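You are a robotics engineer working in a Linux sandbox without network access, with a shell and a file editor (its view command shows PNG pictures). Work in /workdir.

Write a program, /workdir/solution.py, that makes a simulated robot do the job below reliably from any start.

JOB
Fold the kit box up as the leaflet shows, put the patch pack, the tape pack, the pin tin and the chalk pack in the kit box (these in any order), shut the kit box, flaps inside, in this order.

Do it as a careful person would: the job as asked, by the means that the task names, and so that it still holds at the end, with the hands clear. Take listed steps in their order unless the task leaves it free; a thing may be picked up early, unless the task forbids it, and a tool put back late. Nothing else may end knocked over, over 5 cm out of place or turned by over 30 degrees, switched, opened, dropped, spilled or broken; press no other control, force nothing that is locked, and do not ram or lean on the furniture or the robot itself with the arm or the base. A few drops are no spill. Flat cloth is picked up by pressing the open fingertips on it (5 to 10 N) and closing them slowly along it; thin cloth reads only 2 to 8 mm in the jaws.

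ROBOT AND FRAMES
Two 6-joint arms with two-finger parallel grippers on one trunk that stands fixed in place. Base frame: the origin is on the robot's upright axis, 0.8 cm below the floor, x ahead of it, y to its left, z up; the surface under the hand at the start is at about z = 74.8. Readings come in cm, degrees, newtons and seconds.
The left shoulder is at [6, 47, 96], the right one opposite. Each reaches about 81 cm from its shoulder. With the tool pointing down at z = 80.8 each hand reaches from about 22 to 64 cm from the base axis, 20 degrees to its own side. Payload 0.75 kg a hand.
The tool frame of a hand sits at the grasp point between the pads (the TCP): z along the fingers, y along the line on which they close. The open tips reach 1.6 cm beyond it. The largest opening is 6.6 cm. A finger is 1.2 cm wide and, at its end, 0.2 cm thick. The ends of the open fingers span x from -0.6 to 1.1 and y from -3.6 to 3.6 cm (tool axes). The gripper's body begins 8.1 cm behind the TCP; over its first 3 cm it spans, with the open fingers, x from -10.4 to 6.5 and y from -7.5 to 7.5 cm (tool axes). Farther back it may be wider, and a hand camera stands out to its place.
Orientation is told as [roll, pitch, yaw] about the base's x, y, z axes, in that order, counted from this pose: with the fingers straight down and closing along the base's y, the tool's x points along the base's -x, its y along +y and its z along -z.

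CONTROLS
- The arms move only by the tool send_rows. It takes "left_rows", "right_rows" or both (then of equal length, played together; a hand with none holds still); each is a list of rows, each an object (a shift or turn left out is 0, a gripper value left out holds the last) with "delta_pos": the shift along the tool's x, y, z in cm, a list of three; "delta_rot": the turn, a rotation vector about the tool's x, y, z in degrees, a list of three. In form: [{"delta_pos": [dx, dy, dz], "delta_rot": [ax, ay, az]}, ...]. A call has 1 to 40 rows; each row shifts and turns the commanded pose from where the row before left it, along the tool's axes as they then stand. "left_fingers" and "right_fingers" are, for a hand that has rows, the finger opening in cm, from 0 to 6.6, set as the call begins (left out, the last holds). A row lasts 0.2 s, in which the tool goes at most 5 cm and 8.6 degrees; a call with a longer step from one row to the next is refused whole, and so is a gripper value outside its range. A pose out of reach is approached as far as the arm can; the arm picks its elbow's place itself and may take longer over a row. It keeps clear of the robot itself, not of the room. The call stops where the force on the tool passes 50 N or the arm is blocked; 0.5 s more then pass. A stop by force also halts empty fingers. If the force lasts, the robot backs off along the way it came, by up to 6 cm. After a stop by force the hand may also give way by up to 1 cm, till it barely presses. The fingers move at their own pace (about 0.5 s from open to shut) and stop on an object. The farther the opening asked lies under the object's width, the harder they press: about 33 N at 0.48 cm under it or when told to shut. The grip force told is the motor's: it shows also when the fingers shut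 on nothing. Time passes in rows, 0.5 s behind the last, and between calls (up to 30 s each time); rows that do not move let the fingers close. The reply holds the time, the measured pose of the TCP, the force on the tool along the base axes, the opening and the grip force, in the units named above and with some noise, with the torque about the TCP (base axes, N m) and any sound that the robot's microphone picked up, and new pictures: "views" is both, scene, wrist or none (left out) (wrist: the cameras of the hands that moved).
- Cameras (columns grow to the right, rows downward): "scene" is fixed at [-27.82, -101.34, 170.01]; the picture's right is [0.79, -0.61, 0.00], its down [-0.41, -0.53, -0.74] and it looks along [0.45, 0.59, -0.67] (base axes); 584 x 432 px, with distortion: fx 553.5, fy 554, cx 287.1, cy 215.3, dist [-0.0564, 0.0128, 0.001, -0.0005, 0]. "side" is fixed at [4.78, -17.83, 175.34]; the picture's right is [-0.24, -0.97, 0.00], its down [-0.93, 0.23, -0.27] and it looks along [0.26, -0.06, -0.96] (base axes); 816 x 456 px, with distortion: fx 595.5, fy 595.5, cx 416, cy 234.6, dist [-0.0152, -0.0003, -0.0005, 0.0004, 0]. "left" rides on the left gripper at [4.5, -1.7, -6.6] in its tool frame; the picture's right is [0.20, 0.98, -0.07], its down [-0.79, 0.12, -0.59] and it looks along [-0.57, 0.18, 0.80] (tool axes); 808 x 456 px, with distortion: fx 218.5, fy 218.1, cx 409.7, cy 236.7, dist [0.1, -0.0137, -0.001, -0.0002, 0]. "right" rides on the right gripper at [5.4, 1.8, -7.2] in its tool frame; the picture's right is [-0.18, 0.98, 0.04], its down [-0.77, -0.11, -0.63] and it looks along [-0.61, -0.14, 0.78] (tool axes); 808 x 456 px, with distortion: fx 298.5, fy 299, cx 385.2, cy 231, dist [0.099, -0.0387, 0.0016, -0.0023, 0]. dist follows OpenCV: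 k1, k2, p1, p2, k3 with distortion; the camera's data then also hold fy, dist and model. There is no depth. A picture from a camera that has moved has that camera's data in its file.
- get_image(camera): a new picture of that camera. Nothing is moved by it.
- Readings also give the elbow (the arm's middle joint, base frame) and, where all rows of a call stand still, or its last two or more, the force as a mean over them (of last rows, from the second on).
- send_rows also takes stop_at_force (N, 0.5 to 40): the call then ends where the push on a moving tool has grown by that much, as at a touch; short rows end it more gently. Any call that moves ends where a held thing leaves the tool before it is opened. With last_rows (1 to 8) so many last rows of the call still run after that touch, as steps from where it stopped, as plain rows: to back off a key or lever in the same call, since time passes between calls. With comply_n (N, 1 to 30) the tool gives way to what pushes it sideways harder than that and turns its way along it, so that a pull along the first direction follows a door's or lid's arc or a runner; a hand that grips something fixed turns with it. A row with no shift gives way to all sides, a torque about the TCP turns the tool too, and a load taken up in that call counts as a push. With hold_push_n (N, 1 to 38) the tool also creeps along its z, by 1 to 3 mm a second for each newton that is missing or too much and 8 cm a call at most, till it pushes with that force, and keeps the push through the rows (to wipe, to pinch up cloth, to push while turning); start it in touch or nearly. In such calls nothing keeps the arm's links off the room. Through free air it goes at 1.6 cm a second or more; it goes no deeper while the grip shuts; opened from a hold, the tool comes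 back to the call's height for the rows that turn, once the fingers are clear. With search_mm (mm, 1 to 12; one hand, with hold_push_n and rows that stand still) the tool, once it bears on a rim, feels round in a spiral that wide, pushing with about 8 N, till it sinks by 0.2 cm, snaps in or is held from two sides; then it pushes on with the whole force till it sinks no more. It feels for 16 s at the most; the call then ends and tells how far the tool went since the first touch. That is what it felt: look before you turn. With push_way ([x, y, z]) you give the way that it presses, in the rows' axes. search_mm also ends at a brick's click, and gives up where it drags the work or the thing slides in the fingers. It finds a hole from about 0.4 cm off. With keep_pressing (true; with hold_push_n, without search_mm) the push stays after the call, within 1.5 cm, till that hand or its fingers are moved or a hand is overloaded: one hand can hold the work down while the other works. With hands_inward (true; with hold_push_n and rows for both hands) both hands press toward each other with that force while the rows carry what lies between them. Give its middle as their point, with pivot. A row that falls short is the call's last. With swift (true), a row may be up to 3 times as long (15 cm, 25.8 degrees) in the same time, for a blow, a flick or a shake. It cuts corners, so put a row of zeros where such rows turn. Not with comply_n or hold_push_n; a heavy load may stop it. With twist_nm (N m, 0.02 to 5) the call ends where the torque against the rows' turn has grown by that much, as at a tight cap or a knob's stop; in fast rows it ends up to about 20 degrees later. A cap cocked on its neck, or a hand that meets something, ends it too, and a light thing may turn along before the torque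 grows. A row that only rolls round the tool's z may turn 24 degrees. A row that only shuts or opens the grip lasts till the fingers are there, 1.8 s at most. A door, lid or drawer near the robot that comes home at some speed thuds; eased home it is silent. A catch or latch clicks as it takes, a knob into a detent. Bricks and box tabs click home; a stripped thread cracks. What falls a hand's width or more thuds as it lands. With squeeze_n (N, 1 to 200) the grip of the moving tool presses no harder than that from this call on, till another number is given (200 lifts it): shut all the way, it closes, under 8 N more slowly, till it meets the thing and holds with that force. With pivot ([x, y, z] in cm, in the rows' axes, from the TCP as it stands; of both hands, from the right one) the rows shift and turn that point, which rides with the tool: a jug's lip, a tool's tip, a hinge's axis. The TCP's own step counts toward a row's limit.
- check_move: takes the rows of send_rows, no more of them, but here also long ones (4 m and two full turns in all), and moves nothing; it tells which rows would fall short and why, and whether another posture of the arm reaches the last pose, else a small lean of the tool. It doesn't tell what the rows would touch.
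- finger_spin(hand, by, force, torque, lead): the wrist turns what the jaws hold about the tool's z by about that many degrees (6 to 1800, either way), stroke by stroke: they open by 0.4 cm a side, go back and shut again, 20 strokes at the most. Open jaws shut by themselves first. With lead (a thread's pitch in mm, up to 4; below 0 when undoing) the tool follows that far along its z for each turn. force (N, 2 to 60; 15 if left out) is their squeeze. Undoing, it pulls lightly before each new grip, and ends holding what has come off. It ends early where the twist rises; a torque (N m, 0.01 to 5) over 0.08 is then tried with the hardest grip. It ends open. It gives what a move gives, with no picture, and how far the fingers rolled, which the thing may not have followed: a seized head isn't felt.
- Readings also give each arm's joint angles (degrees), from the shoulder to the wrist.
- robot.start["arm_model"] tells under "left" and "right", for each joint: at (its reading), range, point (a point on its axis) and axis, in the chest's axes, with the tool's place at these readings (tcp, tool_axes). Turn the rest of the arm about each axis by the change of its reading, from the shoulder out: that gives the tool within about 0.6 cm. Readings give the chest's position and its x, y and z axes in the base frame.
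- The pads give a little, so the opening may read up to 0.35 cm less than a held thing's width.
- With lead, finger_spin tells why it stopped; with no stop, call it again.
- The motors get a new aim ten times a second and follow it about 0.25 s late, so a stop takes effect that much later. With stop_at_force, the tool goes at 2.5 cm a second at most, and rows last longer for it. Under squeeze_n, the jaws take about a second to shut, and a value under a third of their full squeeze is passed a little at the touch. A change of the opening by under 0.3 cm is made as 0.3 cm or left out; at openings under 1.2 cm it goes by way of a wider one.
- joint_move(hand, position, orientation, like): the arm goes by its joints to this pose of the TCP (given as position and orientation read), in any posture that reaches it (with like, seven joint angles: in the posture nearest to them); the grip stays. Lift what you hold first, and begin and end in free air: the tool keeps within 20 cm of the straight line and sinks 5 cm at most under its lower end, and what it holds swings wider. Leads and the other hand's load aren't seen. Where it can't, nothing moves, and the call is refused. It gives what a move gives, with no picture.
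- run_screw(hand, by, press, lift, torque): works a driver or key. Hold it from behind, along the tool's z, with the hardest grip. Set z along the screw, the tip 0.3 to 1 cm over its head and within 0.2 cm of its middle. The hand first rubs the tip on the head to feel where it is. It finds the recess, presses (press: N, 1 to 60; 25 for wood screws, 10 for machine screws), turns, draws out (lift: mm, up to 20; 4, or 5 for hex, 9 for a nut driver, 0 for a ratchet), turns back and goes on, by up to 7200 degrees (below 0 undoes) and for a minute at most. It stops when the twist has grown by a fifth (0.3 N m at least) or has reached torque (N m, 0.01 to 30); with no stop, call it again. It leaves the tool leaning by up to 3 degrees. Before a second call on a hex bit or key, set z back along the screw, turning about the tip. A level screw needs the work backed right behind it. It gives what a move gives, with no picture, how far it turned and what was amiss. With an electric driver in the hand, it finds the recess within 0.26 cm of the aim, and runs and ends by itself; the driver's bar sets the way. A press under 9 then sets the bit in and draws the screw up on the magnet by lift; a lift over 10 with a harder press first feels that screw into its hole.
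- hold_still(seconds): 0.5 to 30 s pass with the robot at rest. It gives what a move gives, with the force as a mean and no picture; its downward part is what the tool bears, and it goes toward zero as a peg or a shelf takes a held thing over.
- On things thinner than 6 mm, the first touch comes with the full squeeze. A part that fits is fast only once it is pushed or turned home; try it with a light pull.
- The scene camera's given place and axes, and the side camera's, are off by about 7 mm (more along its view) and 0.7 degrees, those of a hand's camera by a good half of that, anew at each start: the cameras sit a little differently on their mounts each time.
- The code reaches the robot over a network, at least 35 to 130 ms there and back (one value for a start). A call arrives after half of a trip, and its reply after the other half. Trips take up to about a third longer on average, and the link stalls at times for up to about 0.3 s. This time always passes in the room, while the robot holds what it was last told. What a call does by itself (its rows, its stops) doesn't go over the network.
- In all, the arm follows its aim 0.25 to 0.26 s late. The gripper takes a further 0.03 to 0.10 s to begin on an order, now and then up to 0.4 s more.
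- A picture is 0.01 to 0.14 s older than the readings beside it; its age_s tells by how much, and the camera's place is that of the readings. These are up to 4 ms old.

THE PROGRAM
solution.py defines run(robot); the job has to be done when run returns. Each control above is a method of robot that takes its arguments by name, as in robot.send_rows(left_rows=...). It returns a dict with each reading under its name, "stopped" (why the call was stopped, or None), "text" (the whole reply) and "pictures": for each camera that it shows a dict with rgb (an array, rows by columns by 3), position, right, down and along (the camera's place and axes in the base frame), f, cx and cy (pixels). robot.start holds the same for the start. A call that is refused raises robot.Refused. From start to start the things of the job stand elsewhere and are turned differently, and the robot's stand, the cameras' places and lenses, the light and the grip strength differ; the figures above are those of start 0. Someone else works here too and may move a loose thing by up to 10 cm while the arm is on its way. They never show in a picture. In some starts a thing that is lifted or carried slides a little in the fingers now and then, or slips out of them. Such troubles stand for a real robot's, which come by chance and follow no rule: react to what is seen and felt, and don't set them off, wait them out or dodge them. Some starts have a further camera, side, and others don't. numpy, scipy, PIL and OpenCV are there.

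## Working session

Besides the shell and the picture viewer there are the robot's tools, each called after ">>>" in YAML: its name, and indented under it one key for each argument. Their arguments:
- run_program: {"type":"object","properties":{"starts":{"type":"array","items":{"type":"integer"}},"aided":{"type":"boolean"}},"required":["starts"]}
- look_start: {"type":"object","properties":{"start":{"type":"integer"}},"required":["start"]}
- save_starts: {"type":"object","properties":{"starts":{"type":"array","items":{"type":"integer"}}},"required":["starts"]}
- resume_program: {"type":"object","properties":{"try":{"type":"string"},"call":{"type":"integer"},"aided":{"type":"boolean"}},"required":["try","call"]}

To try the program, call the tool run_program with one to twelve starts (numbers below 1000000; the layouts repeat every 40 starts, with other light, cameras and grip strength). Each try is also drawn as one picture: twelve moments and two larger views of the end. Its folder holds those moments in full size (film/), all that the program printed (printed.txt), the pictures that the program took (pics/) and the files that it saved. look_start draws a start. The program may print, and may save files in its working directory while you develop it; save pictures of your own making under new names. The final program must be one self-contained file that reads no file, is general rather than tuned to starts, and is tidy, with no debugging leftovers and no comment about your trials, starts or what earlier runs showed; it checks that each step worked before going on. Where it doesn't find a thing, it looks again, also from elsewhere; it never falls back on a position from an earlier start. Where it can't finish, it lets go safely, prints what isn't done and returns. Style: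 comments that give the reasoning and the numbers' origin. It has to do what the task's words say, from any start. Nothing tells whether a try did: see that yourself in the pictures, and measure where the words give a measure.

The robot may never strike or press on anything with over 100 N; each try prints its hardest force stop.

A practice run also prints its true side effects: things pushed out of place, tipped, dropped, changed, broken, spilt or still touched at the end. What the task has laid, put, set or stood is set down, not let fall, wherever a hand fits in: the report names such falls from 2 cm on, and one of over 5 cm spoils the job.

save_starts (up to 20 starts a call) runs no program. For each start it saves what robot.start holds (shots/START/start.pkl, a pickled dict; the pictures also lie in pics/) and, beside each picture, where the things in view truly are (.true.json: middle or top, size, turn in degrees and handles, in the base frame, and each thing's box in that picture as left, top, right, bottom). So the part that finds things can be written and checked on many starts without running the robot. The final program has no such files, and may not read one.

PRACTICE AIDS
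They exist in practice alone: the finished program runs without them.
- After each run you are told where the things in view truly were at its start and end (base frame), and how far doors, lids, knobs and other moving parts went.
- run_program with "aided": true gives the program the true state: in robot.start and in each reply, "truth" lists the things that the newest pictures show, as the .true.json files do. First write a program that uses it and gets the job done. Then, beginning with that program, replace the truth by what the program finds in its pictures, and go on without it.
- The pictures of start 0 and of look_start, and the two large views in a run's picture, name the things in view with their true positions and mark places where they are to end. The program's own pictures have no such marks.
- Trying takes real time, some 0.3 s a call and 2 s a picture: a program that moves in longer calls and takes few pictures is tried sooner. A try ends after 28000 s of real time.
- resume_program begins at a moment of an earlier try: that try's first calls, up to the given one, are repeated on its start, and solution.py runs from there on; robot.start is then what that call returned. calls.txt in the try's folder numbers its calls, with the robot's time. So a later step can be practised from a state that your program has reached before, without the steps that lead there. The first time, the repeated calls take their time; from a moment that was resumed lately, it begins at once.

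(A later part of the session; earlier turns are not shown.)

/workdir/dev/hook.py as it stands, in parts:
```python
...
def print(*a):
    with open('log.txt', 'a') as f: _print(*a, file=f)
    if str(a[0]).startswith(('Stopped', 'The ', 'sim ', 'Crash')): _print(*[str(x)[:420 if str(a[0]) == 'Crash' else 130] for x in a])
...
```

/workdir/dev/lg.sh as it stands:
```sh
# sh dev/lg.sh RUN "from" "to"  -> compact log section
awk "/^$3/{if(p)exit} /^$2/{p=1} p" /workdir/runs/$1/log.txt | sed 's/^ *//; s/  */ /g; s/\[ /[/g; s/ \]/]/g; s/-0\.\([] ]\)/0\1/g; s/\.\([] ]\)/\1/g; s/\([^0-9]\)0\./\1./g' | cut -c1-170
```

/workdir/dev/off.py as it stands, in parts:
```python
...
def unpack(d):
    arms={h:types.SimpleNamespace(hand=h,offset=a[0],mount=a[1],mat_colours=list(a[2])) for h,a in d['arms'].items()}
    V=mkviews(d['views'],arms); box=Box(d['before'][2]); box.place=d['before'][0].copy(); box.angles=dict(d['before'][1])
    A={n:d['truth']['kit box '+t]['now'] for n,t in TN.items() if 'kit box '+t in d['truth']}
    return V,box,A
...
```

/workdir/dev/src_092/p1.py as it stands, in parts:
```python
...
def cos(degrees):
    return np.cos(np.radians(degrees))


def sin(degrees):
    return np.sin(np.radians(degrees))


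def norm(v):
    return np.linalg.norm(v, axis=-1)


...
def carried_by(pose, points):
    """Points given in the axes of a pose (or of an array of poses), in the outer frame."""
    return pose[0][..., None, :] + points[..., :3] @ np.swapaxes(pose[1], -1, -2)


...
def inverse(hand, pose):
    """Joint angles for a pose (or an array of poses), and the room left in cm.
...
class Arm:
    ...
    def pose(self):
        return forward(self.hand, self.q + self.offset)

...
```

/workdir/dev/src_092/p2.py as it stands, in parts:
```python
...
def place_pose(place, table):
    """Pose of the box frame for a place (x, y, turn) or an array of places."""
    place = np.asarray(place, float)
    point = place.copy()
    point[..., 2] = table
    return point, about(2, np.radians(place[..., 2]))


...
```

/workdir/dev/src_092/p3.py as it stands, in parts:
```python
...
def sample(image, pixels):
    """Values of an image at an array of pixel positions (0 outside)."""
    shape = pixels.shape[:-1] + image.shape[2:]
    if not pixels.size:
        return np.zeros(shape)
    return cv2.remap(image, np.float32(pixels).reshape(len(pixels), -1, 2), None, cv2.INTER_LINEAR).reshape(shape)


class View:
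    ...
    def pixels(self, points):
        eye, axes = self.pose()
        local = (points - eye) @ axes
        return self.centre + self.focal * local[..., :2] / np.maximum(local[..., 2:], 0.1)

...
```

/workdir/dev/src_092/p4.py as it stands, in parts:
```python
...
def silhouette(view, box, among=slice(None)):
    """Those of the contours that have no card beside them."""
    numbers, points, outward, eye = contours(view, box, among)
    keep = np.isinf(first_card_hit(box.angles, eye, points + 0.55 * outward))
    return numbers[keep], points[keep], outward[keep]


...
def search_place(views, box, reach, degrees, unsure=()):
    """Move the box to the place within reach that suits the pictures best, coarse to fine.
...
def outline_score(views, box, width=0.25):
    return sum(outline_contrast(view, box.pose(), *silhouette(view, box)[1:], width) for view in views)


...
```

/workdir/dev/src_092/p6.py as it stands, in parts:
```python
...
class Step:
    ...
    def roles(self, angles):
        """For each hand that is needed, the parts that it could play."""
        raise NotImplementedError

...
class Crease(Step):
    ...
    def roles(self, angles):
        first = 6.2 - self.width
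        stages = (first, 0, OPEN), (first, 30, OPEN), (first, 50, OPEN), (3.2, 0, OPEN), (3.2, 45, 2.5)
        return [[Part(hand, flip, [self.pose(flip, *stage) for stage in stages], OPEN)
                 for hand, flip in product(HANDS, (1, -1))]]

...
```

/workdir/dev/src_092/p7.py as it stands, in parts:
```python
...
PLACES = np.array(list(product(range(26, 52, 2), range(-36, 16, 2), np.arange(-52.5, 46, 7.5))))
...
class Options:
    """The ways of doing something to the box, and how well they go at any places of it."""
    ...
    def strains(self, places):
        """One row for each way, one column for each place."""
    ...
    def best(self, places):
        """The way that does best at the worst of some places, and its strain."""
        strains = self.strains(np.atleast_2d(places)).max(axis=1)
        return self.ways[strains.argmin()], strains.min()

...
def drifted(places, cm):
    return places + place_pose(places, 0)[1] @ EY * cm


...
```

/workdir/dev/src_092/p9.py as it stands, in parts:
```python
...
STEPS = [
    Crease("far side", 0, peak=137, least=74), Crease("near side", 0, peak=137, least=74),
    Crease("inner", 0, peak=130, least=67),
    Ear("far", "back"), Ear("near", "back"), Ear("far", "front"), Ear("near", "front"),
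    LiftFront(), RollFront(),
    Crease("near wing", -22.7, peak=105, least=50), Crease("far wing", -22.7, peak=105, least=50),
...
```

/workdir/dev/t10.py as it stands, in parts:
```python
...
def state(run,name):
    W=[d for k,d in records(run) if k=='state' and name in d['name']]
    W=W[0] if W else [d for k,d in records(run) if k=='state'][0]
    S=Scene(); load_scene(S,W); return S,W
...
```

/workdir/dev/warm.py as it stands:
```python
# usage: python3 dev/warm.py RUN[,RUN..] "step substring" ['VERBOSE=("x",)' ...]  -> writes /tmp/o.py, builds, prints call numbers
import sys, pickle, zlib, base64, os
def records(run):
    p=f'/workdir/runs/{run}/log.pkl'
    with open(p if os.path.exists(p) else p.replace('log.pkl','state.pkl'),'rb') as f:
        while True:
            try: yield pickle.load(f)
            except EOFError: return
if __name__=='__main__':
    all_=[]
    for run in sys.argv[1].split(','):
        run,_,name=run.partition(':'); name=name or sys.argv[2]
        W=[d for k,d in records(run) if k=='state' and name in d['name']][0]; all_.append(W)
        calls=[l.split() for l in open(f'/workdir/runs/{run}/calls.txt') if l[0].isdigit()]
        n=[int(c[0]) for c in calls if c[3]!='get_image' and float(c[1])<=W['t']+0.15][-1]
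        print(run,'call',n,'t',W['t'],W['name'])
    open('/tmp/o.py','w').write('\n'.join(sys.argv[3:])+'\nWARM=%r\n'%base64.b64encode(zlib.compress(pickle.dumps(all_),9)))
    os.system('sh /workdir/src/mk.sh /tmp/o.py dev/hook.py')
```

```bash
cd /workdir; sh dev/lg.sh 092_start193 "bringing" "zzz" | head -95 | cut -c1-150
```

```text
bringing the lid's wings inside
moving the box to [36.0, -10.0, -30.0]
the box seems to have been moved
m r [8.6 0 8.9] e[0 0 -.1] F[-5 -7 1] w3.63/0 t-.7 
m r [8.7 .1 9.8] e[.1 .1 .3] F[6 9 -1] w3.63/0 t-.9 
m r [8.6 0 10] e[0 0 0] F[0 1 -3] w3.63/0 t-.8 
m r [8.6 0 10.6] e[0 0 .1] F[2 2 -3] w3.63/0 t-.9 
m r [8.6 0 11.1] e[0 0 .1] F[1 1 -4] w3.63/0 t-.8 
[2333] look .65 [30.4 .2 1.6] d[.1 0 -.3] ba=43(40) li=2(5) tu=107(103) fw=66(63) nw=62(60) |
moving the box to [36.0, -10.0, -30.0]
m r [8.7 -.1 7.8] e[.1 -.1 0] F[1 1 2] w3.63/0 t-.7 
m r [8.6 -.1 3.2] e[0 -.1 -.1] F[-1 0 2] w3.63/0 t-.5 
m r [8.6 -.1 3.1] e[0 -.1 -.2] F[0 0 1] w.18/32 t-.5 
m r [8.6 -.1 3.2] e[-.1 -.1 -.1] F[0 0 1] w.18/32 t-.5 
m r [8.6 -.2 3] e[0 -.2 -.3] F[-1 -3 2] w2.19/0 t-.4 
m r [8.6 -.2 3] e[0 -.2 -.3] F[0 -2 1] w2.19/0 t-.4 
m r [8.6 -.2 4.8] e[0 -.2 0] F[0 1 -2] w2.19/0 t-.5 
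m r [8.7 -.1 6.2] e[0 -.1 0] F[1 1 -2] w2.19/0 t-.6 
m r [8.6 -.2 7.6] e[0 -.2 0] F[1 0 -3] w2.19/0 t-.5 
m r [8.7 -.1 9] e[0 -.1 0] F[1 0 -3] w2.19/0 t-.5 
[2381] look .69 [36 -9.8 -30.6] d[0 .2 -.6] |
m r [6.5 7.6 6.4] e[0 0 0] F[0 1 2] w.00/18 t31.2 
m r [6.4 7.5 5.6] e[-.1 -.1 -.1] F[-1 1 1] w.00/18 t31.3 
m r [6.4 7.5 5.5] e[-.1 -.1 -.2] F[2 2 11] w.00/18 t31.4 
m r [6.4 7.5 5.5] e[-.1 -.1 -.2] F[1 1 14] w.00/17 t31.4 
m l [-9.4 -19.2 19.6] e[-.2 -.1 -.2] F[-5 4 0] w3.96/0 t18.7 
m l [-11.4 -17 17.1] e[-.1 -.1 0] F[5 -6 -1] w3.96/0 t18.6 
m l [-9.5 -19.1 13.6] e[-.2 0 -.2] F[-4 5 0] w3.96/0 t18.5 
m l [-9.2 -19.2 13.7] e[0 -.1 -.1] F[-1 0 2] w.21/23 t18.7 
m l [-9.2 -19.2 13.8] e[0 -.1 -.1] F[-4 4 1] w.21/17 t18.5 
m l [-9.6 -17.3 14.9] e[-.3 -.2 -.2] F[5 -7 -3] w.21/17 t15.6 li=1
m l [-9.6 -15.3 15.9] e[-.3 -.5 -.1] F[5 -7 -1] w.24/17 t12.7 
m l [-9.8 -13.1 16.5] e[-.4 -.6 0] F[5 -6 -1] w.24/17 t9.3 
m l [-9.9 -10.8 17] e[-.5 -.6 .2] F[4 -6 -1] w.24/17 t5.7 li=4
m l [-10 -8.4 17.1] e[-.5 -.6 .3] F[6 -5 -1] w.24/18 t1.6 fbe=88
m l [-9.9 -6.1 16.9] e[-.4 -.6 .5] F[4 -5 1] w.24/17 t-2.0 li=7
m l [-10 -3.9 16.3] e[-.4 -.7 .6] F[-2 -1 6] w.24/17 t-6.0 li=13
m r [6.4 7.5 5.5] e[-.1 -.1 -.2] F[-2 -4 4] w.00/18 t31.5 
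m r [6.3 7.4 6] e[-.2 -.2 -.1] F[1 2 -2] w.00/18 t31.4 
m r [6.4 7.5 6.4] e[-.1 -.1 0] F[0 1 -3] w.00/18 t31.4 
m r [6.5 7.6 7] e[0 0 .1] F[0 0 -2] w.00/18 t31.5 
m r [6.5 7.7 7.3] e[0 .1 .1] F[0 1 -2] w.00/18 t31.5 
m r [12.2 3.9 9.1] e[.2 -.1 .1] F[3 6 -2] w.00/18 t31.4 
m r [13 -3.6 14.9] e[0 0 .1] F[4 6 -2] w.00/18 t31.1 ba=85
m r [9.8 -3.5 14.9] e[0 .1 .1] F[3 5 -1] w.00/17 t31.3 
m l [-8.7 -3 15.5] e[-.3 0 -.3] F[-8 4 1] w.21/16 t-2.1 r [9.1 -3.9 14.7] e[.9 -.3 -.1] F[6 4 1] w.00/18 t31.0 ba=89 li=18 fw=77 nw=80
m l [-8.4 .9 13.9] e[-.6 -.2 -.4] F[-6 3 0] w.27/16 t2.1 r [7.8 .3 13.3] e[-.4 -.1 -.2] F[0 -6 0] w.00/18 t31.5 li=31 fw=105 nw=83
m l [-8.4 3.9 12.2] e[-.5 -.4 -.2] F[-3 0 1] w.27/17 t4.1 r [7.7 3.4 11.6] e[-.5 0 0] F[0 -7 0] w.00/17 t31.5 li=44
m l [-8.2 5.1 10.3] e[-.4 -.6 .3] F[-2 -1 4] w.30/17 t4.8 r [7.8 4.8 9.6] e[-.4 .1 .1] F[0 -7 2] w.00/18 t31.7 li=51 tu=101 nw=87
m l [-8.1 5.7 7.8] e[-.3 -.8 .5] F[-4 -1 6] w.39/16 t5.7 r [7.7 5.6 7.6] e[-.5 .3 .1] F[1 -3 3] w.00/18 t31.6 li=63 tu=105 fw=87
m l [-8.4 5.9 7.8] e[-.2 -.6 .4] F[5 -3 -2] w.42/16 t1.0 r [8 5.5 7.4] e[-.2 .2 0] F[-3 -3 0] w.00/18 t31.7 
m r [11.6 5.2 7.4] e[.1 -.1 -.1] F[-4 -6 1] w.00/18 t31.5 
m r [11.7 2.2 7.4] e[.2 -.1 -.1] F[-5 -7 0] w.00/18 t31.5 
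m r [11.7 2.2 8] e[.2 -.1 .1] F[0 1 -2] w.00/18 t31.4 
m r [11.7 2.2 8.5] e[.2 -.1 .1] F[0 0 -3] w.00/18 t31.4 
m r [11.7 2.2 9] e[.2 0 0] F[0 1 -3] w.00/18 t31.4 
m r [11.7 2.2 9.5] e[.2 -.1 0] F[0 1 -3] w.00/18 t31.5 
m r [-2.2 -4.3 23.9] e[0 -.1 .1] F[2 5 0] w6.57/0 t-.0 
m r [10.2 -8.1 19.4] e[-.1 0 0] F[3 4 -1] w6.57/0 t-8.9 
[2461] look .72 [35.7 -8.4 -41.8] d[-1.8 -1.2 -11.2] ba=90(90) li=63(63) tu=103(105) fw=88(87) nw=73(87) |
shutting the lid
m r [0 -.9 14.6] e[0 -.1 -.1] F[-1 5 -2] w.00/25 t18.7 
m r [-.1 0 9.3] e[-.1 0 0] F[0 -5 2] w.00/25 t18.9 
m l [-8.7 3.8 7.5] e[0 -.1 .1] F[6 1 -4] w1.47/0 t.2 
m l [-10.1 10.4 9.5] e[-.1 0 0] F[4 1 -4] w1.47/0 t.0 
m r [0 .1 9.2] e[0 0 0] F[1 -4 3] w.00/25 t19.0 
m l [-.1 8.4 14.5] e[-.1 0 -.3] F[-3 -1 0] w2.97/0 t.3 
m l [0 7.3 8.9] e[0 .6 -.2] F[0 1 2] w2.97/0 t.0 tu=117
a pose is out of the left hand's reach
m r [-.1 -.1 11] e[-.1 -.2 -.2] F[0 0 -3] w.00/25 t18.6 li=57 tu=113
m l [-.2 7 10.4] e[-.2 .3 -.8] F[4 0 -6] w2.97/0 t.7 ba=86 li=52 tu=104
[2506] look .28 [36.3 -6.6 -41] d[.6 1.9 .8] ba=53(43) li=51(33) | fw=63 nw=60
[2525] look .16 [36.1 -6.4 -41.3] d[.4 2 .5] ba=66(43) li=85(25) |
[2525] look6 .16 [36.1 -6.4 -41.3] d[.4 2 .5] ba=66(43) li=84(25) |
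[2525] look13 .29 [37.7 -4.6 -41.1] d[1.9 3.8 .7] ba=44(43) li=38(25) |
[2569] look6 .11 [41.2 -11.3 -29.8] d[5.5 -2.9 12] ba=90(29) li=82(25) |
[2569] look13 .59 [45.8 -1.8 -21.7] d[10.1 6.6 20] ba=29(29) li=26(25) |
[2569] look20 .25 [46.1 -2.4 -111.7] d[10.3 6 -69.9] ba=89(29) li=88(25) |
bringing the lid's wings inside
moving the box to [36.0, -10.0, -30.0]
the box seems to have been moved
m l [-8.6 -.1 9.1] e[0 -.1 .1] F[-1 2 2] w3.60/0 t.2 
m l [-8.6 0 9.6] e[0 0 .1] F[2 -1 -3] w3.60/0 t-.0 
m l [-8.7 0 10] e[0 0 0] F[1 -1 -3] w3.60/0 t.1 
m l [-8.7 0 10.5] e[0 0 0] F[1 0 -3] w3.60/0 t.1 
m l [-8.7 0 11] e[0 0 0] F[1 0 -3] w3.60/0 t.1 
[2622] look .73 [45.8 -1.8 -21.2] d[0 0 .5] ba=30(29) li=24(25) tu=101(104) fw=66(63) nw=61(60) |
moving the box to [36.0, -10.0, -30.0]
m l [-8.6 2 7.4] e[.1 .1 .1] F[3 -1 0] w3.45/0 t-.1 
m l [-8.7 0 3.3] e[-.1 0 0] F[-4 2 2] w3.45/0 t.1 
m l [-8.6 -.1 3.3] e[.1 -.1 0] F[-3 1 1] w.18/33 t-.1 
m l [-8.5 0 3.3] e[.2 0 0] F[-2 1 1] w.18/32 t-.2 
m l [-8.6 0 3.3] e[.1 0 0] F[-4 1 2] w2.19/0 t-.2 
m l [-8.6 0 3.3] e[.1 0 0] F[-3 3 0] w2.19/0 t-.2 
m l [-8.6 -.1 4.8] e[0 -.1 .1] F[1 -1 -3] w2.19/0 t-.1 
```

```bash
cd /workdir; for r in runs/09[12]*; do echo $(basename $r) $(awk '/^bringing/{p=1} p&&/moving the box/{m=$0} p&&/look/{a=b; b=$0} /^shutting/{if(p){print m; print a; print b; exit}}' $r/log.txt | sed 's/  */ /g; s/d\[.*//; s/.*moving the box to//; s/.*look//'); done
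```

```text
091_start136
091_start142
091_start156
091_start158
091_start160
091_start171
091_start174 [38.0, -10.0, -30.0] 0.49 [ 38. -9.7 -29.9] 0.73 [ 37.6 -7.8 -31.6]
091_start177 [36.0, -10.0, -30.0] 6 0.51 [ 31.4 -4.2 -26.7] 13 0.51 [ 31.4 -4.2 -26.7]
091_start185
091_start193 [36.0, -10.0, -30.0] 0.56 [ 36.1 -9.6 -30.3] 0.75 [ 35.5 -6.9 -39.2]
092_start125 [36.0, -10.0, -30.0] 0.60 [ 36. -10.1 -29.9] 0.68 [ 36.1 -9. -34.2]
092_start136 [36.0, -10.0, -30.0] 0.61 [ 36. -10. -29.6] 0.62 [ 35.8 -8.7 -39.2]
092_start142 [36.0, -10.0, -30.0] 0.67 [ 35.8 -10.1 -29.9] 0.76 [ 35.5 -8.9 -40.6]
092_start156 [36.0, -10.0, -30.0] 0.66 [ 35.7 -10.1 -30.2] 0.72 [ 36.3 -8.1 -35.8]
092_start158 [36.0, -10.0, -30.0] 0.66 [ 36. -9.9 -29.8] 0.66 [ 36.5 -7.9 -35.7]
092_start160 [34.0, -10.0, -22.5] 0.63 [ 33.9 -9.7 -20.4] 0.47 [ 33.3 -7.8 -25.5]
092_start171
092_start185 [36.0, -10.0, -30.0] 0.63 [ 36. -9.5 -28.7] 0.58 [ 35.7 -8.1 -38.9]
092_start186 [36.0, -10.0, -30.0] 0.61 [ 36.1 -9.6 -29. ] 0.62 [ 36.4 -8.2 -38.6]
092_start193 [36.0, -10.0, -30.0] 0.69 [ 36. -9.8 -30.6] 0.72 [ 35.7 -8.4 -41.8]
```

```bash
cd /workdir; cat dev/t10.py; cat dev/off.py; cat dev/dry.sh; cat dev/sub.py
```

```text
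# best places / strains of steps for logged states: python3 dev/t10.py 'glob' "step substr" ...
exec(open('/workdir/dev/off.py').read())
H=open('/workdir/dev/hook.py').read(); exec(H[H.index('def load_scene'):H.index('_carry = ')])
def state(run,name):
    W=[d for k,d in records(run) if k=='state' and name in d['name']]
    W=W[0] if W else [d for k,d in records(run) if k=='state'][0]
    S=Scene(); load_scene(S,W); return S,W
if __name__=='__main__':
  for run in sorted(os.path.basename(p) for g in sys.argv[1].split(',') for p in glob.glob('/workdir/runs/'+g)):
    try: S,W=state(run,'far side')
    except IndexError: continue
    A=dict(S.box.angles); out=[]
    for st in STEPS:
        if any(x in st.name for x in sys.argv[2:]):
            O=Options(S.room,st.roles(A),A,st.peak); M=O.strains(PLACES); i=M.min(0).argmin(); way=O.ways[M[:,i].argmin()]
            out.append('%s %.1f@%s n%d %s'%(st.name[:5],M.min(),PLACES[i].round().astype(int).tolist(),(M.min(0)<M.min()+4).sum(),[p.choice for p in way if isinstance(p.choice,tuple)] if 'rais' in st.name else ''))
        A={**A,**st.result}
    print(run[-3:],*out)
# offline helpers: load src + pickled views
import pickle,types,sys,glob,time,os
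for p in '123456789':
    if os.path.exists(f'/workdir/src/p{p}.py'): exec(compile(open(f'/workdir/src/p{p}.py').read(),f'/workdir/src/p{p}.py','exec'))
np.set_printoptions(precision=2,suppress=True,linewidth=170)
def mkviews(D,arms):
    V=[]
    for d in D:
        v=View.__new__(View); v.__dict__.update(d); v.arm=arms[d['arm']]
        if v.rgb.ndim<3: v.rgb=cv2.imdecode(v.rgb,1); v.clear=cv2.imdecode(v.clear,0)
        v.note_mat()
        V.append(v)
    return V
def survey(st):
    D,M,T=pickle.load(open(f'/workdir/runs/044_start{st}/views.pkl','rb'))
    arms={h:types.SimpleNamespace(hand=h,offset=np.zeros(6),mount=M[h],mat_colours=[]) for h in HANDS}
    return mkviews(D,arms),arms,T
def tile(ims,cols,name='m'):
    ims=list(ims); ims+=[ims[0]*0]*(-len(ims)%cols)
    cv2.imwrite(f'/workdir/pics/{name}.png',np.vstack([np.hstack(ims[k:k+cols]) for k in range(0,len(ims),cols)])[...,::-1])
ST=(40,53,44,66,74,51)
_solve=Arm.solve
def solve(self,pose):
    q,room=inverse(self.hand,pose)
    if room<-0.5: print('  REACH',np.degrees(q).round(),pose[0],[f.name for f in __import__('traceback').extract_stack()[-7:-2]])
    return _solve(self,pose)
Arm.solve=solve
_plan=Carrier.plan
def plan(self):
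    p=_plan(self)
    if os.environ.get('V'): print(' plan',self.name,p.hand,p.pick[0],p.pick[1][:,2],p.target,round(p.strain,1))
    return p
Carrier.plan=plan
_travel=Pilot.travel
def travel(self,hand,pose,fingers=None):
    try: _travel(self,hand,pose,fingers)
    except Setback:
        for q in (self.drive.arms[hand].q,inverse(hand,pose)[0]):
            c,r=arm_spheres(hand,q,OPEN); S=self.scene; G=np.array([S.room.gap(c),S.card_and_things().query(c)[0],c[:,2]-S.box.table])-r
            print(' WAY',G.min(1),G.argmin(1),round(self.gap(hand,[q],OPEN),1),round(self.route(hand,pose,OPEN)[0],1))
        raise
Pilot.travel=travel
sys.path.insert(0,'/workdir/dev')
from warm import records
TN = {'front': 'front wall', 'rim': 'wall top', 'inner': 'inner wall', 'back': 'back wall', 'lid': 'lid', 'tuck': 'lid flap'}
for a, b in (('far', 'left'), ('near', 'right')):
    TN.update({a + ' side': b + ' side', a + ' front ear': b + ' front ear', a + ' back ear': b + ' back ear', a + ' wing': b + ' lid wing'})
def short(n): return ''.join(w[0] for w in n.split()) if ' ' in n else n[:2]
def unpack(d):
    arms={h:types.SimpleNamespace(hand=h,offset=a[0],mount=a[1],mat_colours=list(a[2])) for h,a in d['arms'].items()}
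    V=mkviews(d['views'],arms); box=Box(d['before'][2]); box.place=d['before'][0].copy(); box.angles=dict(d['before'][1])
    A={n:d['truth']['kit box '+t]['now'] for n,t in TN.items() if 'kit box '+t in d['truth']}
    return V,box,A
def drawn(v,box,scale=0.6,outline=True):
    im=v.rgb.copy(); im[v.clear==0]//=2
    if outline:
        for p in v.pixels(carried_by(box.pose(),silhouette(v,box)[1])): cv2.circle(im,tuple(np.clip(p,-999,9999).astype(int).tolist()),2,(255,0,255),-1)
    return cv2.resize(im,None,fx=scale,fy=scale,interpolation=cv2.INTER_AREA)
# dry runs on one logged run per layout (or those named)
cd /workdir; R="$@"
[ -z "$R" ] && R=$(python3 - <<'P'
import glob,os
D={}
for p in sorted(glob.glob('/workdir/runs/*/log.txt')):
    r=p.split('/')[-2]; s=open(p).read()
    if r>'050' and 'calibrate' in s: D[int(r.split('start')[1])%40]=r
print(*[D[k] for k in sorted(D)])
P
)
echo $R | tr ' ' '\n' | OMP_NUM_THREADS=1 xargs -P 2 -n 1 python3 dev/dry3.py 2>&1
def sub(f,a,b):
    f='/workdir/'+(f if '/' in f else f'src/{f}.py'); s=open(f).read(); assert s.count(a)==1,(f,a,s.count(a)); open(f,'w').write(s.replace(a,b))
def between(f,a,b,new):
    f='/workdir/'+(f if '/' in f else f'src/{f}.py'); s=open(f).read(); assert s.count(a)==1,(f,a,s.count(a)); i=s.index(a); j=s.index(b,i+1) if b else len(s); open(f,'w').write(s[:i]+new+s[j:])
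```

```bash
cd /workdir; cat > dev/t18.py <<'E'
__name__='x'
exec(open('/workdir/dev/t10.py').read())
for run in ('092_start193','092_start160','092_start136'):
    S,W=state(run,'bringing'); A=dict(S.box.angles)
    Wn,Sh=STEPS[-2:]
    O1=Options(S.room,Wn.roles(A),A,Wn.peak); A2={**A,**Wn.result}; O2=Options(S.room,Sh.roles(A2),A2,Sh.peak)
    s1=O1.strains(PLACES).min(0)
    idx=np.argsort(s1)[:400]; P=PLACES[idx]
    D=[(3,0),(2,-6),(1.5,-12)]
    s2=np.array([O2.strains(drifted(P,d)+(0,0,y)).min(0) for d,y in D])
    print(run)
    for i in list(np.argsort(s1[idx]+s2.max(0))[:5])+list(np.argsort(s1[idx]+s2[0])[:2]): print(' ',P[i],round(s1[idx][i],1),s2[:,i])
    for pl in ((36,-10,-30),(36,-10,-22.5)):
        way,_=O1.best(np.array(pl,float)); B=place_pose(np.array(pl,float),S.box.table)
        for part in way:
            for p in part.poses:
                q,r=inverse(part.hand,(B[0]+B[1]@p[0],B[1]@p[1]))
                if r<2.5 and run.endswith('193'): print('   W',pl,part.hand,p[0],np.degrees(q).round(),round(r,1))
    pl=(35.7,-8.4,-41.8); way,_=O2.best(np.array(pl,float)); B=place_pose(np.array(pl,float),S.box.table)
    for part in way:
        for p in part.poses:
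            q,r=inverse(part.hand,(B[0]+B[1]@p[0],B[1]@p[1]))
            if run.endswith('193'): print('   S',part.hand,p[0],np.degrees(q).round(),round(r,1))
E
python3 dev/t18.py
```

```text
092_start193
  [ 34.  -10.  -22.5] 2.6 [0.   0.01 0.73]
  [ 34.   -8.  -22.5] 4.4 [0.   0.01 0.05]
  [ 32.   -8.  -22.5] 7.5 [0.01 0.01 0.01]
  [ 32.  -10.  -22.5] 7.7 [0.   0.01 0.01]
  [ 34.  -6. -30.] 6.4 [0.01 0.01 2.04]
  [ 36. -10. -30.] 1.7 [  0.41   5.48 106.78]
  [ 36.  -8. -30.] 2.5 [ 0.01  2.31 31.83]
   W (36, -10, -22.5) right [6.5 7.6 5.7] [35. 62. 43. 31. 84. -6.] 1.6
   W (36, -10, -22.5) right [12  4  9] [29. 60. 40. 30. 91. -9.] 1.3
   W (36, -10, -22.5) right [11.5   5.27  7.45] [30. 64. 35. 30. 91. -8.] 0.7
   W (36, -10, -22.5) left [ -9.36 -19.04  13.83] [-82.  55.  45.  16.  37.   6.] 2.0
   S right [ 0.   -2.53 12.47] [ 54.  16. 108.  -3.  36. 118.] 5.9
   S right [0.   0.84 5.34] [ 53.  30. 103.  -4.  28. 118.] 4.0
   S left [ 0.    8.34 10.81] [-37.  66.  35. -55.  87. -78.] 0.4
   S left [0.   7.11 6.2 ] [-39.  71.  35. -55.  84. -75.] -0.8
092_start160
  [ 34.  -10.  -22.5] 2.2 [0.34 0.1  0.79]
  [ 32.   -8.  -22.5] 3.5 [0.01 0.02 0.05]
  [ 32.  -10.  -22.5] 4.4 [0.   0.02 0.02]
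  [ 34.   -8.  -22.5] 3.3 [1.91 1.41 1.7 ]
  [ 32.   -6.  -22.5] 4.9 [0.34 0.2  0.25]
  [ 34. -12. -30.] 2.1 [ 0.33  3.26 60.01]
  [ 34.  -10.  -22.5] 2.2 [0.34 0.1  0.79]
092_start136
  [ 34.  -10.  -22.5] 0.6 [0.   0.01 0.35]
  [ 34.   -8.  -22.5] 3.0 [0.   0.01 0.01]
  [ 32.  -10.  -22.5] 3.6 [0.   0.01 0.16]
  [ 32.   -8.  -22.5] 3.6 [0.01 0.01 0.16]
  [ 32.   -6.  -22.5] 5.1 [0.02 0.01 0.16]
  [ 36. -10. -30.] 0.1 [ 0.15  4.32 92.26]
  [ 34.  -10.  -22.5] 0.6 [0.   0.01 0.35]
```

```bash
cd /workdir; ls -la runs/09[12]*/log.pkl | awk '{print $5/1e6, $9}'; nproc; free -g | head -2; df -h /workdir | tail -1; for r in runs/09[012]*; do awk -v r=$(basename $r) '/^[a-z]/{step=$0} /seems to have been moved/{f=1} f&&/look/{print r, step ":", $0; f=0}' $r/log.txt; done | sed 's/  */ /g' | cut -c1-110
```

```text
87.3115 runs/091_start136/log.pkl
97.4533 runs/091_start142/log.pkl
96.9476 runs/091_start156/log.pkl
100.032 runs/091_start158/log.pkl
102.399 runs/091_start160/log.pkl
100.034 runs/091_start171/log.pkl
99.1185 runs/091_start174/log.pkl
88.2241 runs/091_start177/log.pkl
118.852 runs/091_start185/log.pkl
102.8 runs/091_start193/log.pkl
85.3104 runs/092_start125/log.pkl
100.462 runs/092_start136/log.pkl
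84.0004 runs/092_start142/log.pkl
84.8174 runs/092_start156/log.pkl
90.1017 runs/092_start158/log.pkl
89.3263 runs/092_start160/log.pkl
162.356 runs/092_start171/log.pkl
104.183 runs/092_start185/log.pkl
98.6182 runs/092_start186/log.pkl
101.69 runs/092_start193/log.pkl
2
               total        used        free      shared  buff/cache   available
Mem:               3           0           3           0           0           3
/dev/vda        252G  8.9G   73G  11% /
091_start142 packing the patch pack: [2040] look 0.64 [37.6 3. 15.9] d[-0.1 0. 0.1] |
091_start158 bringing the lid's wings inside: [2323] look 0.46 [ 36.3 -9.8 -30.6] d[ 0.1 -0.2 -0.5] ba=42(41) 
091_start160 packing the patch pack: [2139] look 0.58 [37.7 3.1 16.4] d[-0. 0.2 0.2] |
091_start174 packing the patch pack: [2436] look 0.52 [38. 2.5 15.8] d[0.1 0. 0.2] |
091_start177 packing the patch pack: [2051] look 0.58 [37.9 2.5 16.1] d[ 0. -0.1 0. ] |
091_start185 packing the patch pack: [2421] look 0.54 [35.9 0.7 16.7] d[-0. -0. 0.2] |
091_start185 bringing the lid's wings inside: [2918] look 0.68 [ 36.1 -9.8 -30.3] d[-0. -0. 0.2] ba=41(39) li=
091_start193 packing the patch pack: [2168] look 0.65 [30.2 -0. 1.8] d[-0. 0. -0.] |
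091_start193 bringing the lid's wings inside: [2279] look 0.65 [30.2 -0. 1.6] d[ 0. 0. -0.3] ba=44(41) li=1(5)
091_start193 bringing the lid's wings inside: [2434] look 0.69 [ 37. -8.4 -37.8] d[ 0. -0.1 -0.2] ba=45(41) li
092_start142 packing the patch pack: [1991] look 0.74 [37.8 2.7 13.2] d[ 0. 0. -0.2] |
092_start142 packing the chalk pack: [2074] look 0.69 [37.8 2.7 13.3] d[0.1 0. 0.1] |
092_start158 packing the patch pack: [2186] look 0.71 [37.9 2.3 14.8] d[ 0.1 -0.4 0.3] |
092_start160 packing the patch pack: [2132] look 0.58 [37.7 2.6 15.3] d[0.1 0.1 0.1] |
092_start160 shutting the lid: [2376] look 0.60 [ 33.9 -7.4 -28. ] d[ 0.6 0.4 -2.4] ba=88(90) li=65(63) |
092_start186 packing the chalk pack: [2137] look 0.57 [37.6 3.3 13.4] d[0. 0.1 0.1] |
092_start193 bringing the lid's wings inside: [2333] look 0.65 [30.4 0.2 1.6] d[ 0.1 -0. -0.3] ba=43(40) li=2(
092_start193 bringing the lid's wings inside: [2622] look 0.73 [ 45.8 -1.8 -21.2] d[-0. 0. 0.5] ba=30(29) li=2
092_start193 shutting the lid: [2782] look 0.53 [ 36.7 -6.6 -42.5] d[ 0. 1.3 -3.2] ba=84(85) li=68(68) | nbe=8
```

```bash
cd /workdir; cat src/p3.py; sed -n 1,142p src/p2.py | grep -v '^$' | head -130
```

```text
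# ---------------------------------------------------------------- pictures

def arm_spheres(hand, q, opening):
    """Centres and radii of spheres that cover the hand and the forearm."""
    pose, points, _ = chain(hand, q)
    spheres = hand_spheres(opening)
    forearm = np.linspace(points[2], points[3], 7)[:-1]
    return np.vstack([carried_by(pose, spheres), forearm]), np.append(spheres[:, 3], [3.5] * 6)


def camera_mount(reply, hand):
    """The hand camera's pose in the hand's axes, as the robot tells it."""
    picture = reply["pictures"][hand]
    point, axes = read_pose(reply, hand)
    camera_axes = np.column_stack([picture["right"], picture["down"], picture["along"]])
    return (picture["position"] - point) @ axes, Rotation.from_matrix(axes.T @ camera_axes).as_matrix()


def sample(image, pixels):
    """Values of an image at an array of pixel positions (0 outside)."""
    shape = pixels.shape[:-1] + image.shape[2:]
    if not pixels.size:
        return np.zeros(shape)
    return cv2.remap(image, np.float32(pixels).reshape(len(pixels), -1, 2), None, cv2.INTER_LINEAR).reshape(shape)


class View:
    """A hand camera's picture, freed of its lens distortion."""

    def __init__(self, drive, hand):
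        picture = drive.reply["pictures"][hand]
        self.arm, self.q = drive.arms[hand], drive.joints(hand)
        self.focal = np.array([picture["f"], picture.get("fy", picture["f"])])
        self.centre = np.array([picture["cx"], picture["cy"]])
        lens = np.array([[self.focal[0], 0, self.centre[0]], [0, self.focal[1], self.centre[1]], [0, 0, 1]])
        distortion = np.asarray(picture.get("dist", np.zeros(5)), float)
        rgb = np.asarray(picture["rgb"], np.uint8)
        self.rgb = cv2.undistort(rgb, lens, distortion)
        framed = cv2.undistort(np.full(rgb.shape[:2], 255, np.uint8), lens, distortion) == 255
        self.clear = ndimage.binary_erosion(framed & ~self.hidden(drive), iterations=2).astype(np.uint8)
        self.note_mat()

    def note_mat(self):
        """Of all large things the green mat has the least red; that gives this camera's cast."""
        coarse = cv2.GaussianBlur(self.rgb.astype(np.float32), (0, 0), 3)[self.clear > 0] + 10
        red = coarse[:, 0] / coarse[:, 1]
        mat = coarse[red <= np.percentile(red, 6)]
        self.arm.mat_colours.append(np.append(np.median(mat[:, ::2] / mat[:, 1:2], axis=0), np.median(mat[:, 1])))

    @cached_property
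    def marks(self):
        """Tell colours by their log ratios to green, against the mat's: that cancels shadows.

        In red, card then has 0.2 to 0.4 and the patch pack 0.6 to 0.9; in blue, the tape pack has
        0.3 to 0.6 and the chalk pack -0.4 to -1. Warmth is about 0.15 on the mat and 0.35 to 0.9 on
        the tin's white label. With such ranges each thing gets a strict mark (1) and a lax one (0).
        """
        mat_red, mat_blue, brightness = np.percentile(self.arm.mat_colours, 35, axis=0)
        red, green, blue = cv2.split(cv2.GaussianBlur(self.rgb.astype(np.float32), (0, 0), 0.9) + 10)
        redness, blueness = np.log(red / green / mat_red), np.log(blue / green / mat_blue)
        mat = (redness < 0.085) & (blueness < 0.2) & (self.clear > 0)
        if mat.mean() > 0.02:
            brightness = np.median(green[mat])
        warmth = np.float32((red - 0.92 * mat_red * green) / (0.6 * brightness))
        marks = {"warmth": warmth, "shade": np.log(green), "mat": mat}
        for name, values, limits in (("patch pack", redness * (redness > -blueness), (0.41, 0.52)),
                                     ("tape pack", blueness, (0.16, 0.24)),
                                     ("chalk pack", -blueness * (redness > 0.15), (0.27, 0.45)),
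                                     ("pin tin", warmth, (0.25, 0.45))):
            marks.update({(name, strict): values > limit for strict, limit in enumerate(limits)})
        return marks

    def pose(self):
        point, axes = forward(self.arm.hand, self.q + self.arm.offset)
        return point + axes @ self.arm.mount[0], axes @ self.arm.mount[1]

    def pixels(self, points):
        eye, axes = self.pose()
        local = (points - eye) @ axes
        return self.centre + self.focal * local[..., :2] / np.maximum(local[..., 2:], 0.1)

    def rays(self, pixels):
        across = (pixels - self.centre) / self.focal
        return unit(np.concatenate([across, np.ones_like(across[..., :1])], axis=-1)) @ self.pose()[1].T

    def hidden(self, drive):
        """The pixels that this hand's own fingers or the other arm may cover."""
        hand, second = self.arm.hand, drive.arms[other(self.arm.hand)]
        centres, radii = arm_spheres(second.hand, second.q + second.offset, drive.opening(second.hand))
        half = drive.opening(hand) / 2
        fingers = np.vstack([np.linspace((0.3, side * (half + 0.2), 0, 1.0), (x, side * (half + 1.7), -8, 2.3), 16)
                             for side, x in product((1, -1), (1.4, -1.5))])
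        centres = np.vstack([centres, carried_by(drive.at(hand), fingers)]) - self.pose()[0]
        radii = np.append(radii + 1.5, fingers[:, 3])
        rows, columns = self.rgb.shape[:2]
        rays = self.rays(np.dstack(np.meshgrid(np.arange(2, columns, 4), np.arange(2, rows, 4))))
        covered = (rays @ centres.T > np.sqrt(np.maximum(norm(centres) ** 2 - radii ** 2, 0))).any(axis=-1)
        return cv2.resize(covered.astype(np.uint8), (columns, rows)) > 0


# ---------------------------------------------------------------- the box
CARD = 0.3   # thickness; every crease turns about the middle of it
WALL = 5.3   # height of all four walls
# A panel hangs on its parent by a crease that lies `at` cm from the middle in direction
# `out`. The outlines are the die-cut of the flat blank, measured in top views.
Panel = namedtuple("Panel", "parent out at width outline")
def die_cut():
    def mirrored(*half):
        return list(half) + [(-x, y) for x, y in half[::-1]]
    panels = {
        "floor": Panel(None, EY, 0, 0, mirrored((8.65, -8.16), (8.65, 8.16))),
        "front": Panel("floor", EY, 8.16, WALL, mirrored((8.7, 8.16), (8.7, 13.46))),
        "rim": Panel("front", EY, 13.46, 0.68, mirrored((8.4, 13.46), (8.4, 14.14))),
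        "inner": Panel("rim", EY, 14.14, 5.06, mirrored((8.4, 14.14), (8.05, 19.2))),
        "back": Panel("floor", -EY, 8.16, WALL, mirrored((8.55, -13.45), (8.55, -8.16))),
        "lid": Panel("back", -EY, 13.45, 15.35, mirrored((8.2, -28.8), (8.2, -13.45))),
        "tuck": Panel("lid", -EY, 28.8, 4.5, mirrored((6.5, -33.3), (7.6, -28.8)))}
    ear = [(8.95, 7.85), (13.75, 7.85), (13.75, 11.9), (12.7, 13.8), (8.95, 13.8)]
    wing = [(8.2, -14.1), (9.0, -14.4), (10.2, -15.4), (11.5, -17.1), (12.6, -19.0),
            (12.6, -26.4), (8.2, -28.1)]
    side = [(8.65, -7.85), (13.95, -7.85), (13.95, 7.85), (8.65, 7.85)]
    tab = [(3.1, 19.2), (6.4, 19.2), (6.3, 19.5), (3.2, 19.5)]
    for name, s in (("far", 1), ("near", -1)):
        wall = name + " side"
        panels[wall] = Panel("floor", s * EX, 8.65, WALL, np.multiply(side, (s, 1)))
        panels[name + " front ear"] = Panel(wall, EY, 7.81, 6.0, np.multiply(ear, (s, 1)))
        panels[name + " back ear"] = Panel(wall, -EY, 7.81, 6.0, np.multiply(ear, (s, -1)))
        panels[name + " wing"] = Panel("lid", s * EX, 8.2, 4.4, np.multiply(wing, (s, 1)))
        panels[name + " tab"] = Panel("inner", EY, 19.2, 0.3, np.multiply(tab, (s, 1)))
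    return panels
PANELS = die_cut()
def hangs_on(name, creases):
    """Whether a panel moves with one of these creases."""
    return name is not None and (name in creases or hangs_on(PANELS[name].parent, creases))
def panel_sides(outline):
    """Start, end and outward normal of each side of a convex outline."""
    starts = np.column_stack([outline, np.zeros(len(outline))])
    ends = np.roll(starts, -1, axis=0)
    normals = unit(np.cross(ends - starts, UP))
    outward = np.sign(np.sum(normals * (starts - starts.mean(axis=0)), axis=1))
    return starts, ends, normals * outward[:, None]
SIDES = [panel_sides(panel.outline) for panel in PANELS.values()]
def edge_samples(spacing=0.7):
    """Along both faces of every panel's rim: panel number, point, rim normal, face normal."""
    rows = []
    for number, sides in enumerate(SIDES):
        for start, end, normal in zip(*sides):
            count = round(norm(end - start) / spacing)
            for i, face in product(range(count), (1, -1)):
                point = start + (end - start) * (i + 0.5) / count + UP * CARD * (face > 0)
                rows.append((number, point, normal, UP * face))
    return [np.array(column) for column in zip(*rows)]
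EDGE_PANEL, EDGE_POINT, EDGE_NORMAL, EDGE_FACE = edge_samples()
def panel_poses(angles):
    """For each panel, the pose that takes points of the flat blank into the box frame."""
    poses = {None: (np.zeros(3), np.eye(3))}
    for name, panel in PANELS.items():
        crease = panel.out * panel.at + UP * CARD / 2
        bend = turn([panel.out[1], -panel.out[0], 0], angles[name])
        point, axes = poses[panel.parent]
        poses[name] = point + axes @ (crease - bend @ crease), axes @ bend
    del poses[None]
    return poses
def folded_edges(angles):
    """The edge samples of the folded card in the box frame: points, rim and face normals."""
    points, axes = (np.array(part)[EDGE_PANEL] for part in zip(*panel_poses(angles).values()))
    at, normal, face = (np.einsum("nij,nj->ni", axes, v) for v in (EDGE_POINT, EDGE_NORMAL, EDGE_FACE))
    return points + at, normal, face
def card_cloud(angles):
    """Points all over the folded card (rims, and two rings inside them), for clearances."""
    points = folded_edges(angles)[0]
    middles = np.array([points[EDGE_PANEL == n].mean(axis=0) for n in range(len(PANELS))])[EDGE_PANEL]
    return np.vstack([points[::4], (0.3 * middles + 0.7 * points)[::8], (0.7 * middles + 0.3 * points)[::16]])
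def first_card_hit(angles, eye, points):
    """Where the rays from eye through points first meet card (1 = at the point, inf = never)."""
    first = np.full(len(points), np.inf)
    for (origin, axes), (starts, _, normals) in zip(panel_poses(angles).values(), SIDES):
        source, rays = (eye - origin) @ axes, (points - eye) @ axes
        t = (CARD / 2 - source[2]) / (rays[:, 2] + 1e-12)
        inside = ((source + rays * t[:, None]) @ normals.T <= np.sum(starts * normals, axis=1)).all(axis=1)
        first = np.where(inside & (t > 0), np.minimum(first, t), first)
    return first
def place_pose(place, table):
    """Pose of the box frame for a place (x, y, turn) or an array of places."""
    place = np.asarray(place, float)
    point = place.copy()
    point[..., 2] = table
    return point, about(2, np.radians(place[..., 2]))
class Box:
    """What is known of the box: where it lies and how far each crease is bent."""
    def __init__(self, table):
        self.table = table
        self.place = None
        self.angles = dict.fromkeys(PANELS, 0.0)
        self.locked = False   # whether the inner wall's tabs have clicked and were pressed home
    def pose(self):
        return place_pose(self.place, self.table)
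    def lid_angles(self):
        """The back wall's angle and the lid's, both counted from the table."""
        return np.cumsum([self.angles["back"], self.angles["lid"]])
    def to_world(self, pose):
        origin, axes = self.pose()
        return origin + axes @ pose[0], axes @ pose[1]
    def to_box(self, points):
        origin, axes = self.pose()
        return (points - origin) @ axes
```

```bash
cd /workdir; cat > dev/t19.py <<'E'
exec(open('/workdir/dev/off.py').read())
rng=np.random.default_rng(0)
def stats(view,box):
    def sc():
        n=sample(view.clear, view.pixels(carried_by(box.pose(), silhouette(view, box)[1]))).sum()
        return outline_score([view],box,0.6), n
    here=box.place; s0,n0=sc()
    if s0>0.22*n0: return s0,n0,0,0,0
    search_place([view],box,12,30); s1,n1=sc(); d=norm((box.place-here)*(1,1,.2)); box.place=here
    return s0,n0,s1,n1,d
R=[]
for run in sys.argv[1:]:
    for k,d in records(run):
        if k!='near' or not any(s in d['step'] for s in ('pack','bring','shut')): continue
        (v,),box,A=unpack(d); a=stats(v,box)
        ang=rng.uniform(0,360); r=rng.uniform(3,10); box.place=box.place+(r*cos(ang),r*sin(ang),rng.uniform(-10,10)); b=stats(v,box)
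        al=lambda x: x[2]>2*x[0]+12 and x[4]>1.5
        R.append((d['step'],a,b))
        if al(a): print(run,int(d['t']),d['step'][:18],'FALSE',np.round(a,1),round(a[2]/a[3],2))
T=np.array([b[2]/b[3] if al(b) else -1 for s,a,b in R]); print(len(T),'true alarms',(T>0).sum(),np.percentile(T[T>0],[2,10,25,50]))
E
python3 dev/t19.py 092_start193 092_start160 092_start142 > /tmp/a1 & python3 dev/t19.py 091_start193 091_start185 091_start158 092_start186 > /tmp/a2; wait; cat /tmp/a1 /tmp/a2
```

```text
092_start193 2310 bringing the lid's FALSE [ 7.3 42.  29.6 90.  10. ] 0.33
092_start193 2607 bringing the lid's FALSE [  3.9  44.   38.5 180.   12.1] 0.21
092_start193 2769 shutting the lid FALSE [ 16.9 120.   52.8 260.   13.2] 0.2
092_start160 2095 packing the patch  FALSE [  0.7   4.   54.1 183.    8.9] 0.3
092_start160 2360 shutting the lid FALSE [  4.  108.   25.7 203.   14.5] 0.13
092_start142 1963 packing the patch  FALSE [  2.5  14.   40.  182.    9.3] 0.22
092_start142 2049 packing the chalk  FALSE [  6.6  41.   28.7 169.   17.2] 0.17
32 true alarms 27 [0.12 0.15 0.16 0.22]
091_start193 2140 packing the patch  FALSE [  2.2  11.   44.8 162.   10.2] 0.28
091_start193 2258 bringing the lid's FALSE [ 2.1 62.  29.5 98.   9.3] 0.3
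091_start193 2413 bringing the lid's FALSE [  5.7  40.   33.8 115.    9.7] 0.29
091_start185 2396 packing the patch  FALSE [  1.9  18.   41.4 221.    9.5] 0.19
091_start185 2894 bringing the lid's FALSE [ -0.7  92.   11.9 106.    9.1] 0.11
091_start158 2299 bringing the lid's FALSE [ -4.2  98.   13.6 126.    8.8] 0.11
092_start186 2110 packing the chalk  FALSE [  6.   62.   31.9 250.   14.1] 0.13
56 true alarms 45 [0.09 0.11 0.16 0.23]
```

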